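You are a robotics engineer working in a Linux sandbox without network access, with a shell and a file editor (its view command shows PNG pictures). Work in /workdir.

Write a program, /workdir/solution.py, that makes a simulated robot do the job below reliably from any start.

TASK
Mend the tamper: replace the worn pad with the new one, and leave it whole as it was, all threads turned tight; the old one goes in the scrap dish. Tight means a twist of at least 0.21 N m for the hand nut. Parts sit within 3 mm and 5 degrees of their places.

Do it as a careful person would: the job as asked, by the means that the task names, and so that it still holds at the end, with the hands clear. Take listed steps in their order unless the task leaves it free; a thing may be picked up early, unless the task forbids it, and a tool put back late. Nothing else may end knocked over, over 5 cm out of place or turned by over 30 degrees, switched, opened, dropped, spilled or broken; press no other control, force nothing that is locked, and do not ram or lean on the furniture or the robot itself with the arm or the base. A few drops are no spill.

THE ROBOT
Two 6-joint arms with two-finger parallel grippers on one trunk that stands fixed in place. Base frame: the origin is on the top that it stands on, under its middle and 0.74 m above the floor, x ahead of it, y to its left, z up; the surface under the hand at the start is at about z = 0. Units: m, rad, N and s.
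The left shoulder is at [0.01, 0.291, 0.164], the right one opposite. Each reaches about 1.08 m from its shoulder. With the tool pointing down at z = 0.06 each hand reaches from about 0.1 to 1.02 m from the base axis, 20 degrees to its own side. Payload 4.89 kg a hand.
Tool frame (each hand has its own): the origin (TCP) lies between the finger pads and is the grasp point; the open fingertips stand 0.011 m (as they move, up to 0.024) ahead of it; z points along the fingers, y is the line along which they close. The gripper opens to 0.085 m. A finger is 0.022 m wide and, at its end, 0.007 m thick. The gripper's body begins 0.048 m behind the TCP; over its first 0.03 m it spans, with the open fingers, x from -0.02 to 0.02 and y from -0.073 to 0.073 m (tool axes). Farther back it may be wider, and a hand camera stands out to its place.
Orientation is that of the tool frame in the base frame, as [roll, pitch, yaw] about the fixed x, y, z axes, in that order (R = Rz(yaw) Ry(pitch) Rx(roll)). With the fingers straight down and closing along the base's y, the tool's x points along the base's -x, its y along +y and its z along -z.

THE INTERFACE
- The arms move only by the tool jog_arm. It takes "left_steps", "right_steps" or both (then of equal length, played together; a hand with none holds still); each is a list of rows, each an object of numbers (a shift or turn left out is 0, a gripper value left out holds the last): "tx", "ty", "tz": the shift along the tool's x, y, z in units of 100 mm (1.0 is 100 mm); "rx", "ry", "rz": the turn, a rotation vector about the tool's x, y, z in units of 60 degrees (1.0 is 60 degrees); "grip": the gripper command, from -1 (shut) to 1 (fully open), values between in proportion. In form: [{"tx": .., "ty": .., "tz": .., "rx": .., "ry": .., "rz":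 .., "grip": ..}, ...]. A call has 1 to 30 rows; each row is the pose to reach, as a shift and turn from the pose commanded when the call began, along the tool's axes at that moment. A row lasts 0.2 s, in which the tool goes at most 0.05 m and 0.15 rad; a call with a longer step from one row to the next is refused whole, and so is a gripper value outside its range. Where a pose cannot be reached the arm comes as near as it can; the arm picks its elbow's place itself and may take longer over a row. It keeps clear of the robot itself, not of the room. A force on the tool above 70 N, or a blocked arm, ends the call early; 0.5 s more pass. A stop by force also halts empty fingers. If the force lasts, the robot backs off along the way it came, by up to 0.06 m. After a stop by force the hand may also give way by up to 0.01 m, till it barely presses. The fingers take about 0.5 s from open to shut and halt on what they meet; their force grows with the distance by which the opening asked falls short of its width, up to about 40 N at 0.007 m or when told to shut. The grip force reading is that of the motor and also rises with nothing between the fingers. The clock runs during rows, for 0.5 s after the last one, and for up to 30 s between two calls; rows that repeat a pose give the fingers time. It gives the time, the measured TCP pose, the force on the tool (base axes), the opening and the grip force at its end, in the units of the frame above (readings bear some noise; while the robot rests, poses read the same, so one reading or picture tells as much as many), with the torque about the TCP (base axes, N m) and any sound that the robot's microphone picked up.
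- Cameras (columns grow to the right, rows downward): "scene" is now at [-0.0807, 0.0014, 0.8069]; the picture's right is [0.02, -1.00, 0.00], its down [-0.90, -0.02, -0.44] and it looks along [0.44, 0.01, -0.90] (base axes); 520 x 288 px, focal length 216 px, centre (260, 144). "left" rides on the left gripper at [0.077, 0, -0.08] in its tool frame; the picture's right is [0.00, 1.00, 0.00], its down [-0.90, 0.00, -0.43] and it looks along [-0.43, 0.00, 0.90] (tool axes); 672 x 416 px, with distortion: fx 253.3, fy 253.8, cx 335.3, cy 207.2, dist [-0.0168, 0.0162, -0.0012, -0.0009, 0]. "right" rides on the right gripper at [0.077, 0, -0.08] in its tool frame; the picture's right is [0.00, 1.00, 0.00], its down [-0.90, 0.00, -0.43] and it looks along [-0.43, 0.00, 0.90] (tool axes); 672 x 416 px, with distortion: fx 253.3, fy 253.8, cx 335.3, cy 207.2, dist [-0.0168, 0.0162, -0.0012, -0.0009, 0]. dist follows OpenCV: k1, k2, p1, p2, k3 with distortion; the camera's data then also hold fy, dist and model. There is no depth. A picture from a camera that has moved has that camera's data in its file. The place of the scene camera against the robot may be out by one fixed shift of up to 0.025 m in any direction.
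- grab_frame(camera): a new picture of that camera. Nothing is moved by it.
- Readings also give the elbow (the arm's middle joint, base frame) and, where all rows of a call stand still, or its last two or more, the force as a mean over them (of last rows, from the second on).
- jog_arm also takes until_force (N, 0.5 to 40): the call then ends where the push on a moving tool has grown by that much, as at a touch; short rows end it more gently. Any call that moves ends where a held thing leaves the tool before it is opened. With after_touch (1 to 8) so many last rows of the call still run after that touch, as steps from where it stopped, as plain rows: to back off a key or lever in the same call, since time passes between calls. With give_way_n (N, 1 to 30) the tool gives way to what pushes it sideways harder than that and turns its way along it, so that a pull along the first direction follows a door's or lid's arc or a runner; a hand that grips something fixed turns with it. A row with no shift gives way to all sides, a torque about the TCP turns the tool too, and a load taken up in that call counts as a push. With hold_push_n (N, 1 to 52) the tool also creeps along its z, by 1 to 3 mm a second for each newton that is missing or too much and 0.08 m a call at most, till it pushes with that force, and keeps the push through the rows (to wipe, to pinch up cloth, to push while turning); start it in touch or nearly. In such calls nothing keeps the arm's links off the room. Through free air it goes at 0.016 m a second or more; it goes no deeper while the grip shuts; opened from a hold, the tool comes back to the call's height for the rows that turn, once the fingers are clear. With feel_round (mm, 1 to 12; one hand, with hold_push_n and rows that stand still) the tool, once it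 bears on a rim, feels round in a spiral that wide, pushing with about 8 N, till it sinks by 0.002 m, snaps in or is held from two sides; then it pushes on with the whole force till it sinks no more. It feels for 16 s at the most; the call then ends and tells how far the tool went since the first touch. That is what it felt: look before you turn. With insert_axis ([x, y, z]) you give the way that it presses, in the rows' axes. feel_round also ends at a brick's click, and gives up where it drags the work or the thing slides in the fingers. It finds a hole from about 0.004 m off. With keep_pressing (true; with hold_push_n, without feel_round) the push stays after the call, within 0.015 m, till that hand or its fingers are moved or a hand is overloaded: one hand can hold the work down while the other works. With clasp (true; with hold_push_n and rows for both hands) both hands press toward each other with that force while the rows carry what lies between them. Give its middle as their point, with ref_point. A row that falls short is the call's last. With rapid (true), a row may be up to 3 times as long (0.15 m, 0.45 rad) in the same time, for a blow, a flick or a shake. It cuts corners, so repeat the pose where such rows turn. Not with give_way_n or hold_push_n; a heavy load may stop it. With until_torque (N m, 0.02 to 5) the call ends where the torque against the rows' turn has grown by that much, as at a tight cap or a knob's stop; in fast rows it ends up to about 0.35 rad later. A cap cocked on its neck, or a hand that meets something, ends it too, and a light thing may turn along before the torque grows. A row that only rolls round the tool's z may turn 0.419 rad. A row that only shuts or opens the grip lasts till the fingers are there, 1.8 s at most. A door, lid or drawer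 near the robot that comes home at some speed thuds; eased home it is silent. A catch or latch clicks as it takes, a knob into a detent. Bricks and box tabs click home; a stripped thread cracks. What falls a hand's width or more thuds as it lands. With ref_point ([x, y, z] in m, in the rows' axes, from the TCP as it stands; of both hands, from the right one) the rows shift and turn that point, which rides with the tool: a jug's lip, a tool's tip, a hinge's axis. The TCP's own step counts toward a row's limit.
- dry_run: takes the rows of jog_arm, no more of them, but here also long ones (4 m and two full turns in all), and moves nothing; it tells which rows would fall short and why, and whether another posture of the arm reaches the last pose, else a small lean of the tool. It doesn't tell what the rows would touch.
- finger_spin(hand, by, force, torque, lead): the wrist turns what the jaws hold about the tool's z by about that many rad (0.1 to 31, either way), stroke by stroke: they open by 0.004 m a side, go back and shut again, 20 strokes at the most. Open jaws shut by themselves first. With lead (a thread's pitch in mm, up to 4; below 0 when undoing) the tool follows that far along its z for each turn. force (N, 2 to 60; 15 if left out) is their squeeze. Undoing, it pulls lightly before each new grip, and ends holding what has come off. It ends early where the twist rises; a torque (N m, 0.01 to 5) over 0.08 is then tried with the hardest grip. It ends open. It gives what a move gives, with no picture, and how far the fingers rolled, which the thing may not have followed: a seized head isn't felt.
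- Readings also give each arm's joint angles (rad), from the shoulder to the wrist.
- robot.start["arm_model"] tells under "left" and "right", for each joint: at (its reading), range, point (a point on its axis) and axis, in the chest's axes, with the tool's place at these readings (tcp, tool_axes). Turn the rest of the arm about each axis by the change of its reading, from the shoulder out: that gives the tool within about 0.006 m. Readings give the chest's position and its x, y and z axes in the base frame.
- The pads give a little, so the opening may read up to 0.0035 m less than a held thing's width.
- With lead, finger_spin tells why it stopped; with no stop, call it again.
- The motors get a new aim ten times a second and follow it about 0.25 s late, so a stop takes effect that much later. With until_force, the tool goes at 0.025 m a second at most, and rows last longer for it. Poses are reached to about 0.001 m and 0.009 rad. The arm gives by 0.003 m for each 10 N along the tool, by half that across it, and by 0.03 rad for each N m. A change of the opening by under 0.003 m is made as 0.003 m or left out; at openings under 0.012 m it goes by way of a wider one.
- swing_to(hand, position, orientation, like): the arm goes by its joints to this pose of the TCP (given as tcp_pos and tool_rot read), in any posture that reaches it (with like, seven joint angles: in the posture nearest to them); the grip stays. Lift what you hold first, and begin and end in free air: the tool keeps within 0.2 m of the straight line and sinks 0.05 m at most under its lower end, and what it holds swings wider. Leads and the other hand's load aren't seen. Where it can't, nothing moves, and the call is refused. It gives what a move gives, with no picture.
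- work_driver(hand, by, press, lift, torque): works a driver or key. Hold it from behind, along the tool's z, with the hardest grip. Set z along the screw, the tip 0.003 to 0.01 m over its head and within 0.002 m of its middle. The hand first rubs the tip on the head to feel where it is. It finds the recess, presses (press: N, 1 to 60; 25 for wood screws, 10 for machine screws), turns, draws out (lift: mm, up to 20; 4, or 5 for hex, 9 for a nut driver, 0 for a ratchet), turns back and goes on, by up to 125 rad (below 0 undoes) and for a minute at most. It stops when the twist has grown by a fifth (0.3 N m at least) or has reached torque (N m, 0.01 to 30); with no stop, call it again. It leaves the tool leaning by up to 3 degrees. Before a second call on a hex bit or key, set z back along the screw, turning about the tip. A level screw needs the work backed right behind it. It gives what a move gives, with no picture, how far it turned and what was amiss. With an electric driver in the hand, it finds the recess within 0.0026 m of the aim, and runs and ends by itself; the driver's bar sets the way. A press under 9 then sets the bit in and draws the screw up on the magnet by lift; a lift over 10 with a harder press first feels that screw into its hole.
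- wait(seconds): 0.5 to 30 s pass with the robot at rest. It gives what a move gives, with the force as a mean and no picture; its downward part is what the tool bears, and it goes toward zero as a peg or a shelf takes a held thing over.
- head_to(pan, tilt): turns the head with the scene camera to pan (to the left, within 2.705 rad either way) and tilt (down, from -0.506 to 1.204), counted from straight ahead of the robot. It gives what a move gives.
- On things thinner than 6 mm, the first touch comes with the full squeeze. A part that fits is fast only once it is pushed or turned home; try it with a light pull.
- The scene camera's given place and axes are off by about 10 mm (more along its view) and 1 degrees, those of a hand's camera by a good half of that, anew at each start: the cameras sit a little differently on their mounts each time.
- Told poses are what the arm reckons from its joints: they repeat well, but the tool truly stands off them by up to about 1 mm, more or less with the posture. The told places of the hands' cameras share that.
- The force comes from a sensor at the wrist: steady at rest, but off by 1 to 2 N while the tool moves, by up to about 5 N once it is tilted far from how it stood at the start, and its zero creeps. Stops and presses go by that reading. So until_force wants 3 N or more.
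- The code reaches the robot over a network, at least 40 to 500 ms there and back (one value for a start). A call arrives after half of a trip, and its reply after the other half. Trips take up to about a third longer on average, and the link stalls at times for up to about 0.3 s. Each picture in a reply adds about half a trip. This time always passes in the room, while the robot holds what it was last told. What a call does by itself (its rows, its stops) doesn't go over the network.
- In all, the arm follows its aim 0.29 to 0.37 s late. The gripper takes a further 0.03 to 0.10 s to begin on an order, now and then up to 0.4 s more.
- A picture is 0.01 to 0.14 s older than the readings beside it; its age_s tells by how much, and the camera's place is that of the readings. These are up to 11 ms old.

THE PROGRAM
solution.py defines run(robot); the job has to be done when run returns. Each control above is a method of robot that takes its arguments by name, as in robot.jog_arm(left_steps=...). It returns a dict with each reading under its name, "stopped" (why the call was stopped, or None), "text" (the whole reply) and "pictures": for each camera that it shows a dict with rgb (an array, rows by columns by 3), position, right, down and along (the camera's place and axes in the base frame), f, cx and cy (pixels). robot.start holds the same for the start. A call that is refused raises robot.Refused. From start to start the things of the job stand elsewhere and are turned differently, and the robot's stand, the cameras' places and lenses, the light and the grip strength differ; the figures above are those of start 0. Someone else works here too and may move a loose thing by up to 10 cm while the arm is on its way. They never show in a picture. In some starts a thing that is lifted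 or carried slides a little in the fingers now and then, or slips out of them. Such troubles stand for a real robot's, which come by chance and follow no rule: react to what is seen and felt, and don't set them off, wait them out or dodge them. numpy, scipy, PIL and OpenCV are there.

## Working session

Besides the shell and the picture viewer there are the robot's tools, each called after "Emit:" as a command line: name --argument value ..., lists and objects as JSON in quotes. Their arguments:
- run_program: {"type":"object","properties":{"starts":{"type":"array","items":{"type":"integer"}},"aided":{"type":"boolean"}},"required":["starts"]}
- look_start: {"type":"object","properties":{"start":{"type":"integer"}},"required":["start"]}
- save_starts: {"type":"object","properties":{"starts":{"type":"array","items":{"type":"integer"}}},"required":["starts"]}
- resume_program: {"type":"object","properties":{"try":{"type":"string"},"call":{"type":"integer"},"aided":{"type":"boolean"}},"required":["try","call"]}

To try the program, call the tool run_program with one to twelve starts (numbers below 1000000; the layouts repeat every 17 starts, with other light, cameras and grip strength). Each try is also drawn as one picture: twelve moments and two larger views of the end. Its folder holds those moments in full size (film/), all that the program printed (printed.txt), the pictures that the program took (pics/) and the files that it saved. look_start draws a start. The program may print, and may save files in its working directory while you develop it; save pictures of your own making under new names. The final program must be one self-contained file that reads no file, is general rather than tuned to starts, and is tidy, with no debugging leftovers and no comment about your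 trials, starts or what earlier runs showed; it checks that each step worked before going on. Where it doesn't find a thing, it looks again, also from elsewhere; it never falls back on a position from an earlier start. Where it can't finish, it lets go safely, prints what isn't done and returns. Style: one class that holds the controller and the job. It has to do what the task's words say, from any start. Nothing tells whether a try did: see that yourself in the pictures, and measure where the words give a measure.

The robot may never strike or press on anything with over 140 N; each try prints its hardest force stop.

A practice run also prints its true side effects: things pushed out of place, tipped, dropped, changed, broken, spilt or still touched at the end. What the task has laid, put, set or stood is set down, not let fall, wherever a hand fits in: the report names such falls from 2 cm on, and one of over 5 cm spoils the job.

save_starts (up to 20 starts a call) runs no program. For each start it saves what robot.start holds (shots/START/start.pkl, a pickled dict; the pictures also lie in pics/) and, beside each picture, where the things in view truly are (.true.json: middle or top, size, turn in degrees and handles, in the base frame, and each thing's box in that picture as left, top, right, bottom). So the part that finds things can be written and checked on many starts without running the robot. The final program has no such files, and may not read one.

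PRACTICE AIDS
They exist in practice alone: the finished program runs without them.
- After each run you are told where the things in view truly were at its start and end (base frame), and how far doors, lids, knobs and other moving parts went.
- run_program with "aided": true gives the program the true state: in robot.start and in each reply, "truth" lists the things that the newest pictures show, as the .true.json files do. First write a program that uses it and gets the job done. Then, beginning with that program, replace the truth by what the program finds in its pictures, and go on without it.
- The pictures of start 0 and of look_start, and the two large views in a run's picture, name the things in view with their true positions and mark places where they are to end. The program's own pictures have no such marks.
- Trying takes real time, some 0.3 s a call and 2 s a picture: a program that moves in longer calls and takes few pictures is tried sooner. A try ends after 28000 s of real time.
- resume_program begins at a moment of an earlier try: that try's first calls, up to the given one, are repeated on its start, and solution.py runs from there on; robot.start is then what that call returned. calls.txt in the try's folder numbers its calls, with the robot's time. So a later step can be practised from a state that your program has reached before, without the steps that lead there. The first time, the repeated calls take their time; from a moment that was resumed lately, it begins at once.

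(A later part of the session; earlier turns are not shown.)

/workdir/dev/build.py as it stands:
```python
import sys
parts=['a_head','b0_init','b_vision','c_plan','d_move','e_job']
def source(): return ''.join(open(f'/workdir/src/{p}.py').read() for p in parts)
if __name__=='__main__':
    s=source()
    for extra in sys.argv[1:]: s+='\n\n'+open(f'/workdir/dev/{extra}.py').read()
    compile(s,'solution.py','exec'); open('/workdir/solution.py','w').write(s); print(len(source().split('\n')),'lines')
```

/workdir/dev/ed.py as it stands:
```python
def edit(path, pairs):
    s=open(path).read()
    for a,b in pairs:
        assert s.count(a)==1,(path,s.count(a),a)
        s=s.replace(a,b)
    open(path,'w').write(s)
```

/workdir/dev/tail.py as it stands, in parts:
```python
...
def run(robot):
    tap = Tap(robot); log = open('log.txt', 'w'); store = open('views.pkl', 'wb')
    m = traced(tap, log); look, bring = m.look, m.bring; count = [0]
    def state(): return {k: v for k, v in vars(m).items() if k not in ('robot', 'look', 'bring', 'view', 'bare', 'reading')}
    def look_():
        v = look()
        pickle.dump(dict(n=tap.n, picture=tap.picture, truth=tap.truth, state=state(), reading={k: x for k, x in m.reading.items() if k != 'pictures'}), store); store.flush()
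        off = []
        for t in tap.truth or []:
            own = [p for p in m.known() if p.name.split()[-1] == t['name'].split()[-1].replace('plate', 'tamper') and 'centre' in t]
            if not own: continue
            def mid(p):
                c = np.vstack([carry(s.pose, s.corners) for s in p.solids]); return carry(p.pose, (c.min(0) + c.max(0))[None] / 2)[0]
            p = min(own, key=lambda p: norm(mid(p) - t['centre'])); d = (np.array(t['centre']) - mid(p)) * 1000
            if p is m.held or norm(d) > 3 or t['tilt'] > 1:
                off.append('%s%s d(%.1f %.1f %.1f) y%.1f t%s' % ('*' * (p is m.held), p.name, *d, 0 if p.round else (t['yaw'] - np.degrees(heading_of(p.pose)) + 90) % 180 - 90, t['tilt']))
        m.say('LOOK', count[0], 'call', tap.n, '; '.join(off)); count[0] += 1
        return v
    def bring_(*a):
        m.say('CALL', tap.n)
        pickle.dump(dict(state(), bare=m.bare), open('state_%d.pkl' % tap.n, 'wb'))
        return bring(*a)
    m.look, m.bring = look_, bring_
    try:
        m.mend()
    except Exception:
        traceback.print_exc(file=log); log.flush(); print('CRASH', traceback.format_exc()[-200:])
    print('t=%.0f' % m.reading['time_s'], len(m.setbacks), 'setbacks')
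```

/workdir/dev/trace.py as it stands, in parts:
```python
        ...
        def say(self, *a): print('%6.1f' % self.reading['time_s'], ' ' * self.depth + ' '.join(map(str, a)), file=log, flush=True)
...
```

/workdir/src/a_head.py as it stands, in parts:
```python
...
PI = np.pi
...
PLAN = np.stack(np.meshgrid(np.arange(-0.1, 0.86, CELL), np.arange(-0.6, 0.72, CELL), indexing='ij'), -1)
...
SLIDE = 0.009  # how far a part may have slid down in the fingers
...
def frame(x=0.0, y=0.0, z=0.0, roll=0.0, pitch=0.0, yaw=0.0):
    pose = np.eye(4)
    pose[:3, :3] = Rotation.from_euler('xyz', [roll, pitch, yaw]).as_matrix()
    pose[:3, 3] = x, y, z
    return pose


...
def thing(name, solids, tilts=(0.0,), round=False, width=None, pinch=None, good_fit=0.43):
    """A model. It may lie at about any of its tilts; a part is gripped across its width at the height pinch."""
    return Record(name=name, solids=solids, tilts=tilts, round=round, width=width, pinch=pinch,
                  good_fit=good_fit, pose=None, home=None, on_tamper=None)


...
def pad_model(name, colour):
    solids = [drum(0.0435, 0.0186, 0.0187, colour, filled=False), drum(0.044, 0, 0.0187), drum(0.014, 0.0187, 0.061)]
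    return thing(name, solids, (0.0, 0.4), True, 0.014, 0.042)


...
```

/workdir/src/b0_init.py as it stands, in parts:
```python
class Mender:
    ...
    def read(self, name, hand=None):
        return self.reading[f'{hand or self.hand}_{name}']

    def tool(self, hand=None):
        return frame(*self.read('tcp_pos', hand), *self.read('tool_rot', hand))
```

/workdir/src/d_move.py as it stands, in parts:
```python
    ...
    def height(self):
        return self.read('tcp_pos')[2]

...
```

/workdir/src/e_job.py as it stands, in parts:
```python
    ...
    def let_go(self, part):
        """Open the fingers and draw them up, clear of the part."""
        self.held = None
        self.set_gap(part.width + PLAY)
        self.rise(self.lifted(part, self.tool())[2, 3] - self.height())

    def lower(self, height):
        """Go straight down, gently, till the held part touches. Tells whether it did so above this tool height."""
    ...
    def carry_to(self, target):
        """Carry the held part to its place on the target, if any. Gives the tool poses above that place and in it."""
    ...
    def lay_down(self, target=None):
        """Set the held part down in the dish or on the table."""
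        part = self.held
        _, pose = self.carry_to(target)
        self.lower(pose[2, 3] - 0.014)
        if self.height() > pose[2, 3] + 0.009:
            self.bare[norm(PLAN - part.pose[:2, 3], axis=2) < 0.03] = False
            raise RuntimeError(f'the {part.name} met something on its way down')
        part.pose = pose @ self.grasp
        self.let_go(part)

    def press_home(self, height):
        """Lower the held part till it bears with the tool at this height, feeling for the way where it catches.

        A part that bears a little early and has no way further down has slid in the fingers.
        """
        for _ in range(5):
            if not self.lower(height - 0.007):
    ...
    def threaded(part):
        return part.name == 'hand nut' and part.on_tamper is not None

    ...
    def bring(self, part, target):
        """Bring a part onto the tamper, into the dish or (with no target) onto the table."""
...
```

```bash
cd /workdir; for s in 49 50 51 52 54 55 56 58; do echo == $s; python3 - $s <<'EOF'
import sys,re
s=sys.argv[1]
L=open(f'runs/014_start{s}/log.txt').read().split('\n')
R=open(f'runs/014_start{s}/raw.txt').read().split('\n')
for i,r in enumerate(R):
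    if 'feel_round' in r:
        t=float(R[i-1].split()[1])
        k=[j for j,l in enumerate(L) if 'press_home(' in l and '!!' not in l and float(l.split()[0])<=t][-1]
        b=[l for l in L[:k] if ' bring(' in l][-1]; lk=[l for l in L[:k] if 'LOOK' in l][-1]
        pos=lambda x:re.search(r'\} (\[[^\]]*\])[^{]*$',x)[1]
        print(b.strip(),L[k].split()[-1],pos(R[i-1]),'->',pos(r[:r.index('time_s')]),'dt %.1f'%(float(r.split()[1])-t),'| next',R[i+1].split()[5:9],'|',re.findall(r'\*[^;]*',lk))
EOF
done
```

```text
== 49
495.4 bring(new pad, tamper) press_home(0.0705) [0.2427, -0.0033, 0.0754] -> [0.2452, -0.0008, 0.0714] dt 9.3 | next ["{'tx':", '-0.002,', "'tz':", '0.08}'] | ['*new pad d(-0.2 -0.8 -0.6) y0.0 t0']
549.6 bring(guide bar, tamper) press_home(0.0777) [0.2616, 0.0178, 0.1236] -> [0.2622, 0.0169, 0.0807] dt 9.7 | next ["{'ty':", '-0.001,', "'tz':", '0.1}'] | ['*guide bar d(0.4 -1.2 -3.5) y-0.3 t0']
549.6 bring(guide bar, tamper) press_home(0.0777) [0.2623, 0.0169, 0.0806] -> [0.2621, 0.0179, 0.0805] dt 5.1 | next ["{'grip':", '0.129}', '[0.2621,', '0.018,'] | ['*guide bar d(0.4 -1.2 -3.5) y-0.3 t0']
596.2 bring(spacer, tamper) press_home(0.092) [0.1744, -0.085, 0.1245] -> [0.1749, -0.0859, 0.0918] dt 11.4 | next ["{'tz':", '0.07}', "{'until_force':", '5}'] | ['*spacer d(0.0 -0.9 -0.0) y0.0 t0']
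641.8 bring(spacer, tamper) press_home(0.0912) [0.3489, 0.1198, 0.1185] -> [0.3491, 0.12, 0.091] dt 11.6 | next ["{'tx':", '0.001,', "'tz':", '0.07}'] | ['*spacer d(0.7 0.0 -0.0) y0.0 t1']
683.8 bring(top bar, tamper) press_home(0.1141) [0.2618, 0.0177, 0.1172] -> [0.2629, 0.0182, 0.114] dt 5.8 | next ["{'tz':", '0.07}', "{'until_force':", '5}'] | ['*top bar d(0.0 -1.0 0.5) y0.4 t0']
721.4 bring(hand nut, tamper) press_home(0.1353) [0.1731, -0.0844, 0.1444] -> [0.1759, -0.0843, 0.1354] dt 4.1 | next ["{'ty':", '-0.001,', "'tz':", '0.07}'] | ['*hand nut d(1.5 -0.1 -0.9) y0.0 t0']
== 50
712.1 bring(hand nut, tamper) press_home(0.1347) [0.2301, -0.0402, 0.1421] -> [0.2288, -0.04, 0.1348] dt 3.0 | next ["{'tz':", '0.07}', "{'until_force':", '5}'] | ['*hand nut d(0.2 -1.3 -0.2) y0.0 t0']
871.2 bring(hand nut, tamper) press_home(0.1354) [0.2058, 0.2303, 0.1424] -> [0.2064, 0.2296, 0.1355] dt 3.2 | next ["{'tx':", '0.001,', "'tz':", '0.07}'] | ['*hand nut d(-0.4 -1.7 0.5) y0.0 t0']
== 51
520.5 bring(new pad, tamper) press_home(0.0688) [0.253, -0.0009, 0.0729] -> [0.2548, 0.001, 0.0691] dt 7.9 | next ["{'tx':", '0.027,', "'ty':", '-0.001,'] | ['*new pad d(1.1 -0.8 -0.3) y0.0 t1']
574.8 bring(guide bar, tamper) press_home(0.0774) [0.267, 0.0278, 0.1115] -> [0.2687, 0.0281, 0.0772] dt 21.7 | next ["{'ty':", '-0.001,', "'tz':", '0.07}'] | ['*guide bar d(0.6 -0.6 -0.8) y-0.1 t0']
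629.7 bring(spacer, tamper) press_home(0.0919) [0.2008, -0.089, 0.1271] -> [0.201, -0.09, 0.0916] dt 4.4 | next ["{'tx':", '0.001,', "'ty':", '-0.001,'] | ['*spacer d(1.5 0.1 -0.3) y0.0 t1']
734.2 bring(hand nut, tamper) press_home(0.136) [0.2008, -0.0895, 0.1428] -> [0.2006, -0.0898, 0.1361] dt 4.8 | next ["{'ty':", '0.001,', "'tz':", '0.07}'] | ['*hand nut d(-0.8 1.3 -0.5) y0.0 t1']
880.3 bring(hand nut, tamper) press_home(0.1358) [0.335, 0.1471, 0.1443] -> [0.3333, 0.1442, 0.1358] dt 5.9 | next ["{'tx':", '0.001,', "'ty':", '-0.001,'] | ['*hand nut d(0.3 1.6 0.3) y0.0 t1']
== 52
724.1 bring(hand nut, tamper) press_home(0.1346) [0.321, -0.0857, 0.1423] -> [0.3192, -0.0865, 0.1346] dt 5.1 | next ["{'tx':", '-0.001,', "'tz':", '0.07}'] | ['*hand nut d(-0.9 -1.3 -0.1) y0.0 t0']
== 54
534.8 bring(new pad, tamper) press_home(0.07) [0.405, 0.059, 0.0741] -> [0.405, 0.0568, 0.0705] dt 7.1 | next ["{'tx':", '0.001,', "'ty':", '-0.001,'] | ['*new pad d(0.6 1.7 0.4) y0.0 t1']
== 55
493.0 bring(new pad, tamper) press_home(0.0693) [0.2153, 0.0312, 0.0733] -> [0.2156, 0.032, 0.0692] dt 17.9 | next ["{'ty':", '-0.001,', "'tz':", '0.07}'] | ['*new pad d(0.5 -0.3 0.0) y0.0 t0']
557.2 bring(guide bar, tamper) press_home(0.0772) [0.2278, 0.0576, 0.0959] -> [0.2283, 0.0562, 0.0771] dt 7.0 | next ["{'ty':", '0.001,', "'tz':", '0.07}'] | ['*guide bar d(-0.1 0.3 -0.0) y0.7 t0']
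== 56
563.5 bring(new pad, tamper) press_home(0.0696) [0.3283, 0.0364, 0.074] -> [0.3274, 0.0403, 0.0706] dt 8.2 | next ["{'tx':", '0.001,', "'ty':", '0.002,'] | ['*new pad d(0.7 -0.3 -0.5) y0.0 t0']
648.7 bring(guide bar, tamper) press_home(0.0776) [0.3333, 0.0634, 0.1251] -> [0.3336, 0.0646, 0.0779] dt 13.8 | next ["{'tz':", '0.07}', "{'until_force':", '5}'] | ['*guide bar d(0.7 -0.2 -0.5) y-0.6 t0']
== 58
563.1 bring(new pad, tamper) press_home(0.0704) [0.2611, 0.0176, 0.0752] -> [0.2595, 0.0196, 0.0716] dt 6.6 | next ["{'tx':", '-0.001,', "'ty':", '0.001,'] | ['*new pad d(1.3 1.7 -0.9) y0.0 t1']
756.1 bring(hand nut, tamper) press_home(0.135) [0.1993, -0.0676, 0.142] -> [0.1992, -0.0673, 0.1354] dt 5.4 | next ["{'tz':", '0.07}', "{'until_force':", '5}'] | ['*hand nut d(-1.2 1.6 -0.2) y0.0 t0']
894.5 bring(hand nut, tamper) press_home(0.1349) [0.3576, 0.1509, 0.1421] -> [0.357, 0.151, 0.135] dt 2.5 | next ["{'tz':", '0.07}', "{'until_force':", '5}'] | ['*hand nut d(-0.7 -0.5 -0.1) y0.0 t1']
```

```bash
cd /workdir; grep -h -o '\*[a-z ]* d([^)]*) y[^;]*' runs/01[124]_start*/log.txt | awk -F'[()]' '{split($2,a," "); if (a[1]^2+a[2]^2>4 || a[3]^2>4) print}' | sort | uniq | awk 'NR%2==0' | head -70; grep -B14 -A12 '!!' runs/014_start56/log.txt | cut -c1-200
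```

```text
*guide bar d(-2.0 0.1 -0.4) y0.5 t0
*guide bar d(0.3 2.0 -0.2) y0.6 t0
*guide bar d(0.4 -1.2 -3.5) y-0.3 t0
*guide bar d(0.5 1.5 -3.4) y-0.0 t0
*guide bar d(2.3 -3.0 -0.3) y0.1 t0
*hand nut d(-0.6 2.5 0.8) y0.0 t0
*hand nut d(-1.9 -1.6 -0.1) y0.0 t1
*hand nut d(-2.1 0.7 0.0) y0.0 t1
*hand nut d(-2.3 1.2 -0.2) y0.0 t0
*hand nut d(-2.6 0.3 0.4) y0.0 t0
*hand nut d(1.7 -1.2 -0.3) y0.0 t0
*hand nut d(2.1 1.2 0.2) y0.0 t0
*hand nut d(2.3 -0.6 -0.6) y0.0 t0
*hand nut d(2.6 0.6 0.1) y0.0 t0
*hand nut d(2.8 1.0 -0.7) y0.0 t0
*hand nut d(3.5 0.1 -0.4) y0.0 t0
*new pad d(-0.4 2.3 0.4) y0.0 t0
*new pad d(-2.6 -11.7 -10.2) y0.0 t44
*new pad d(-4.1 -0.7 5.3) y0.0 t21
*new pad d(-9.0 -8.4 -10.9) y0.0 t44
*new pad d(0.8 -2.7 -0.3) y0.0 t1
*new pad d(0.9 2.1 0.1) y0.0 t0
*new pad d(1.2 -4.0 -21.9) y0.0 t58
*new pad d(1.7 -9.0 -4.7) y0.0 t28
*new pad d(1.9 2.5 -21.1) y0.0 t0
*new pad d(10.6 -2.2 -10.5) y0.0 t40
*new pad d(2.2 -0.4 -0.4) y0.0 t0
*new pad d(2.9 4.0 -4.5) y0.0 t23
*new pad d(4.0 -2.0 -23.6) y0.0 t53
*new pad d(4.5 5.8 -28.2) y0.0 t47
*new pad d(6.2 -0.9 -25.3) y0.0 t47
*new pad d(6.6 7.0 -9.0) y0.0 t33
*new pad d(9.0 -5.8 -13.0) y0.0 t38
*new pad d(9.7 -6.9 -8.3) y0.0 t34
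*spacer d(-0.5 2.2 0.0) y0.0 t1
*spacer d(-0.5 4.4 2.6) y0.0 t3
*spacer d(-0.9 1.8 -3.9) y0.0 t15
*spacer d(0.8 2.2 -0.1) y0.0 t0
*spacer d(1.1 2.1 0.1) y0.0 t0
*spacer d(2.0 -1.7 -0.5) y0.0 t0
*top bar d(-0.7 -3.1 -0.4) y-0.0 t0
*top bar d(0.1 2.1 0.1) y0.4 t0
*top bar d(1.7 -3.1 -0.5) y0.2 t0
*top bar d(2.3 -2.7 -0.4) y0.7 t0
*worn pad d(0.1 1.4 -4.3) y0.0 t0
*worn pad d(0.9 -2.1 0.3) y0.0 t0
*worn pad d(1.6 -1.6 -1.0) y0.0 t0
*worn pad d(1.9 -1.4 -1.0) y0.0 t0
*worn pad d(2.2 2.1 0.1) y0.0 t0
 629.0 CALL 307
 629.0 bring(guide bar, tamper)
 629.0  reach_for(guide bar, tamper)
 629.0   approach(<generator object Mender)
 629.0    in_reach([8]) -> True
 631.9   .. -> [<0.1400 0.1200 0.2400 h-101.9 t0.0> <0.1400 0.1200 0.0255 h-101.9 t0.0>] left <0.1400 0.1198 0.2390 h-102.3 t0.2> F [0.8, 0.8, 0.9] T -0.03 g 0.0316
 633.3   set_gap(0.048) -> None left <0.1401 0.1196 0.2389 h-102.3 t0.2> F [0.8, 0.8, 0.8] T -0.03 g 0.0476
 633.3   LOOK 48 call 311 
 633.3   refine(guide bar, [view]) -> 0.8578 <0.1396 0.1188 0.0000 h-101.9 t0.0>
 635.7   move(<0.1396 0.1188 0.0855 h-101.9 t0.0>) -> False left <0.1400 0.1194 0.0862 h-101.8 t0.2> F [2.3, 1.1, 1.2] T -0.03 g 0.0476
 635.7   LOOK 49 call 313 
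 635.7   refine(guide bar, [view view], 0.002) -> 0.9027 <0.1397 0.1190 0.0000 h-101.9 t0.0>
 637.6   settle(<0.1397 0.1190 0.0855 h-101.9 t0.0>) -> None left <0.1399 0.1193 0.0851 h-101.8 t0.2> F [1.9, 1.1, 1.6] T -0.03 g 0.0476
 641.0   rise(-0.0596, 0.01, until_force=8) -> True left <0.1403 0.1187 0.0335 h-101.8 t0.1> F [1.1, 0.7, 3.5] T -0.03 g 0.048
 641.0   !! reach_for(guide bar, tamper) RuntimeError('the fingers met something on their way to the guide bar')
 641.0 recover()
 642.1  set_gap(0.048) -> None left <0.1403 0.1187 0.0335 h-101.8 t0.2> F [1.1, 1.1, 2.9] T -0.04 g 0.048
 648.7  rise(0.1365, 0.01, until_force=30) -> False left <0.1400 0.1192 0.1703 h-101.8 t0.2> F [-0.1, 1.3, 1.5] T -0.04 g 0.0476
 648.7 CALL 317
 648.7 bring(guide bar, tamper)
 648.7  reach_for(guide bar, tamper)
 648.7   approach(<generator object Mender)
 648.7    in_reach([3]) -> True
 650.5   .. -> [<0.1397 0.1190 0.2400 h-101.9 t0.0> <0.1397 0.1190 0.0255 h-101.9 t0.0>] left <0.1399 0.1192 0.2405 h-101.8 t0.2> F [0.6, 0.1, 0.9] T -0.04 g 0.0476
 651.7   set_gap(0.048) -> None left <0.1399 0.1192 0.2404 h-101.8 t0.2> F [0.5, 0.2, 0.9] T -0.04 g 0.0476
 651.7   LOOK 50 call 321 guide bar d(-29.7 -91.0 0.0) y-0.1 t0
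 651.7   refine(guide bar, [view]) -> 0 <0.1397 0.1190 0.0000 h-101.9 t0.0>
```

```bash
cd /workdir; for s in 54 58; do echo == $s; grep -B7 -A26 '!! approach' runs/014_start$s/log.txt | grep -v in_reach | cut -c1-190; done; grep -h -o '\*[a-z ]* d([^)]*) y[^;]* t[1-9][0-9]' runs/01[24]_start*/log.txt | head
```

```text
== 54
 211.8   holds_fast() -> False right <0.4092 0.2219 0.1414 h-146.9 t0.4> F [-2.5, 0.9, -1.4] T 0.0 g 0.0299
 211.8  lift(hand nut)
 213.5   rise(0.0206, 0.01, until_force=15) -> False right <0.4096 0.2219 0.1628 h-147.1 t0.2> F [0.2, 0.7, -0.9] T -0.02 g 0.0299
 213.5  lay_down(None)
 213.5   carry_to(None)
 213.5    approach(<generator object Mender)
 215.8     !! approach(<generator object Mender) RuntimeError('the hand nut slipped out of the fingers')
 215.8 recover()
 217.1  set_gap(0.04) -> None right <0.5217 -0.0588 0.0995 h-171.5 t0.4> F [-0.3, 0.3, -0.1] T 0.0 g 0.04
 220.8  rise(0.0705, 0.01, until_force=30) -> False right <0.5217 -0.0590 0.1706 h-171.5 t0.4> F [-0.3, 0.1, -0.5] T -0.02 g 0.04
 220.8 CALL 136
 220.8 bring(hand nut, None)
 220.8  reach_for(hand nut, None)
 220.8   approach(<generator object Mender)
 222.2   .. -> [<0.5221 -0.0587 0.2400 h178.7 t0.0> <0.5221 -0.0587 0.0260 h178.7 t0.0>] right <0.5214 -0.0593 0.2397 h178.3 t0.4> F [-0.1, 0.1, -0.4] T -0.02 g 0.04
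 223.2   set_gap(0.048) -> None right <0.5214 -0.0593 0.2397 h178.3 t0.4> F [-0.2, 0.1, -0.7] T -0.02 g 0.0479
 223.2   LOOK 28 call 140 hand nut d(-24.1 68.7 0.5) y0.0 t0
 223.2   refine(hand nut, [view]) -> 0 <0.5221 -0.0587 0.0000 h-171.5 t0.0>
 223.2   find(hand nut, [])
 223.2    approach(<generator object Mender)
 226.1    .. -> [<0.5339 -0.1378 0.2600 h120.0 t0.0>] right <0.5343 -0.1386 0.2595 h120.0 t0.2> F [0.1, 0.2, -0.4] T 0.0 g 0.0479
 226.1    LOOK 29 call 143 hand nut d(-24.1 68.7 0.5) y0.0 t0
 226.1    approach(<generator object Mender)
 229.7    .. -> [<0.5102 0.0204 0.2600 h30.0 t0.0>] right <0.5106 0.0204 0.2595 h29.8 t0.4> F [0.3, 0.0, -0.2] T 0.02 g 0.0479
 229.7    LOOK 30 call 146 hand nut d(-24.1 68.7 0.5) y0.0 t0
 229.7    recognise(hand nut, [view view]) -> True <0.4976 0.0098 0.0000 h-0.0 t0.0>
 229.7   find(hand nut, []) -> None <0.4976 0.0098 0.0000 h-0.0 t0.0>
 229.7   approach(<generator object Mender)
 237.4   .. -> [<0.4976 0.0098 0.2400 h118.7 t0.0> <0.4976 0.0098 0.0260 h118.7 t0.0>] right <0.4974 0.0098 0.2400 h118.4 t0.3> F [0.2, 0.5, -0.2] T 0.0 g 0.0479
== 58
 392.7  set_gap(0) -> None right <0.3575 0.1506 0.0916 h53.9 t0.2> F [0.7, -0.9, 0.5] T 0.01 g 0.0221
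 392.7  lift(spacer)
 396.5   rise(0.0721, 0.01, until_force=15) -> False right <0.3577 0.1505 0.1634 h53.9 t0.3> F [0.7, -0.6, -0.5] T -0.02 g 0.0221
 396.5  lay_down(None)
 396.5   carry_to(None)
 396.5    approach(<generator object Mender)
 398.9     !! approach(<generator object Mender) RuntimeError('the spacer slipped out of the fingers')
 398.9 recover()
 400.3  set_gap(0.04) -> None right <0.3323 0.2650 0.0882 h53.9 t0.2> F [0.5, -0.4, 0.4] T 0.01 g 0.04
 404.6  rise(0.0818, 0.01, until_force=30) -> False right <0.3323 0.2648 0.1704 h53.9 t0.2> F [0.7, -0.8, 0.1] T -0.01 g 0.04
 404.6 CALL 210
 404.6 bring(spacer, None)
 404.6  reach_for(spacer, None)
 404.6   approach(<generator object Mender)
 406.2   .. -> [<0.3318 0.2644 0.2400 h53.8 t0.0> <0.3318 0.2644 0.0277 h53.8 t0.0>] right <0.3313 0.2645 0.2404 h53.9 t0.2> F [0.7, -0.6, 0.2] T -0.02 g 0.04
 407.1   set_gap(0.04) -> None right <0.3314 0.2645 0.2401 h53.9 t0.2> F [0.9, -0.4, 0.4] T -0.01 g 0.04
 407.1   LOOK 29 call 214 spacer d(-18.8 8.6 -1.0) y0.0 t90; leaflet d(-3.5 -1.3 0.0) y0.2 t0
 407.1   refine(spacer, [view]) -> 0.1028 <0.3318 0.2644 0.0000 h-126.2 t0.0>
 407.1   find(spacer, [])
 407.1    approach(<generator object Mender)
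 409.2    .. -> [<0.3963 0.2171 0.2600 h60.0 t0.0>] right <0.3969 0.2175 0.2596 h59.7 t0.3> F [0.2, -0.9, 0.5] T -0.01 g 0.04
 409.2    LOOK 30 call 217 spacer d(-18.8 8.6 -1.0) y0.0 t90; leaflet d(-3.5 -1.3 0.0) y0.2 t0
 409.2    approach(<generator object Mender)
 413.2    .. -> [<0.2673 0.3117 0.2600 h150.0 t0.0>] right <0.2661 0.3115 0.2588 h150.3 t0.4> F [1.1, -1.2, 0.5] T 0.02 g 0.04
 413.2    LOOK 31 call 220 spacer d(-18.8 8.6 -1.0) y0.0 t90
 413.2    recognise(spacer, [view view]) -> True <0.3248 0.2745 0.0110 h-168.1 t90.0>
 413.2   find(spacer, []) -> None <0.3248 0.2745 0.0110 h-168.1 t90.0>
 413.2   approach(<generator object Mender)
 413.2    park()
*top bar d(-0.5 0.4 0.2) y0.0 t26
```

```bash
cd /workdir; python3 - <<'EOF'
exec(open('dev/ed.py').read())
edit('src/e_job.py',[('''        """Set the held part down in the dish or on the table."""
        part = self.held
        _, pose = self.carry_to(target)
        self.lower(pose[2, 3] - 0.014)
        if self.height() > pose[2, 3] + 0.009:
            self.bare[norm(PLAN - part.pose[:2, 3], axis=2) < 0.03] = False
            raise RuntimeError(f'the {part.name} met something on its way down')
        part.pose = pose @ self.grasp
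        self.let_go(part)
''','''        """Set the held part down in the dish or on the table.

        One that touches far too early has met something or has slid in the fingers; another place will tell which.
        """
        part = self.held
        _, pose = self.carry_to(target)
        self.lower(pose[2, 3] - 0.04)
        early = self.height() - pose[2, 3]
        self.grasp = inv(pose) @ frame(z=-early) @ pose @ self.grasp
        part.pose = self.tool() @ self.grasp
        if early > SLIDE:
            self.bare[norm(PLAN - part.pose[:2, 3], axis=2) < 0.03] = False
            raise RuntimeError(f'the {part.name} touched too early on its way down')
        part.pose = frame(z=early) @ pose @ self.grasp
        self.let_go(part)
''')])
EOF
grep -n "part.pose = self.tool() @ self.grasp" src/e_job.py; sed -n '/def lay_down/,/def press_home/p' src/e_job.py
```

```text
131:        part.pose = self.tool() @ self.grasp
    def lay_down(self, target=None):
        """Set the held part down in the dish or on the table.

        One that touches far too early has met something or has slid in the fingers; another place will tell which.
        """
        part = self.held
        _, pose = self.carry_to(target)
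        self.lower(pose[2, 3] - 0.04)
        early = self.height() - pose[2, 3]
        self.grasp = inv(pose) @ frame(z=-early) @ pose @ self.grasp
        part.pose = self.tool() @ self.grasp
        if early > SLIDE:
            self.bare[norm(PLAN - part.pose[:2, 3], axis=2) < 0.03] = False
            raise RuntimeError(f'the {part.name} touched too early on its way down')
        part.pose = frame(z=early) @ pose @ self.grasp
        self.let_go(part)

    def press_home(self, height):
```

```bash
cd /workdir; python3 - <<'EOF'
exec(open('dev/ed.py').read())
edit('src/e_job.py',[('''        early = self.height() - pose[2, 3]
        self.grasp = inv(pose) @ frame(z=-early) @ pose @ self.grasp
        part.pose = self.tool() @ self.grasp
        if early > SLIDE:
            self.bare[norm(PLAN - part.pose[:2, 3], axis=2) < 0.03] = False
            raise RuntimeError(f'the {part.name} touched too early on its way down')
        part.pose = frame(z=early) @ pose @ self.grasp
        self.let_go(part)
''','''        part.pose = pose @ self.grasp
        if self.height() > pose[2, 3] + SLIDE:
            self.grasp = inv(self.tool()) @ part.pose
            self.bare[norm(PLAN - part.pose[:2, 3], axis=2) < 0.03] = False
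            raise RuntimeError(f'the {part.name} touched too early on its way down')
        self.let_go(part)
''')])
edit('dev/tail.py',[('''    m.look, m.bring = look_, bring_
''','''    m.look, m.bring = look_, bring_
    if 'butter' in globals(): butter(m)
''')])
EOF
cat > dev/butter.py <<'EOF'
def butter(m):
    """Practice only: lets carried parts fall now and then, to try the recovery."""
    rng = np.random.default_rng(int(abs(np.asarray(m.robot.start['pictures']['scene']['rgb'], int).sum())) % 100003)
    jog, persist = m.jog, m.persist
    due = [False]
    def persist_(step, *a):
        due[0] = bool(a) and rng.random() < (0.9 if 'pad' in a[0].name else 0.3)
        return persist(step, *a)
    def jog_(rows, **guard):
        last = rows[-1]
        if due[0] and m.held and not guard and len(rows) > 3 and np.hypot(last.get('tx', 0), last.get('ty', 0)) > 0.6 and not m.threaded(m.held) and len(rows) < 27:
            due[0] = False
            k = int(rng.integers(0, len(rows) - 1))
            rows = [dict(r) for r in rows] + [dict(last)] * 2
            rows[k] = dict(rows[k], grip=(m.held.width + 0.008) / 0.0425 - 1); rows[k + 3] = dict(rows[k + 3], grip=-1)
            m.say('DROP', m.held.name, 'row', k, 'of', len(rows) - 2)
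        return jog(rows, **guard)
    m.jog, m.persist = jog_, persist_
EOF
python3 dev/mock.py 3 4 l; python3 dev/build.py trace butter tail
```

```text
   [mock 382] slide top bar
   [mock 683] felt 0 -3
The tamper is mended.
LAYOUT 3 OK sim 948 s, 373 calls, 72 pics, real 37 s setbacks []
1258 lines
```

```bash
cd /workdir; python3 - <<'EOF'
exec(open('dev/ed.py').read())
edit('src/a_head.py',[("thing(name, solids, (0.0, 0.4), True, 0.014, 0.042)","thing(name, solids, (0.0, 0.4, PI / 2), True, 0.014, 0.042)")])
EOF
python3 dev/mock.py 2 4; python3 dev/build.py trace butter tail
```

```text
The tamper is mended.
LAYOUT 2 OK sim 951 s, 372 calls, 72 pics, real 36 s setbacks []
1258 lines
```

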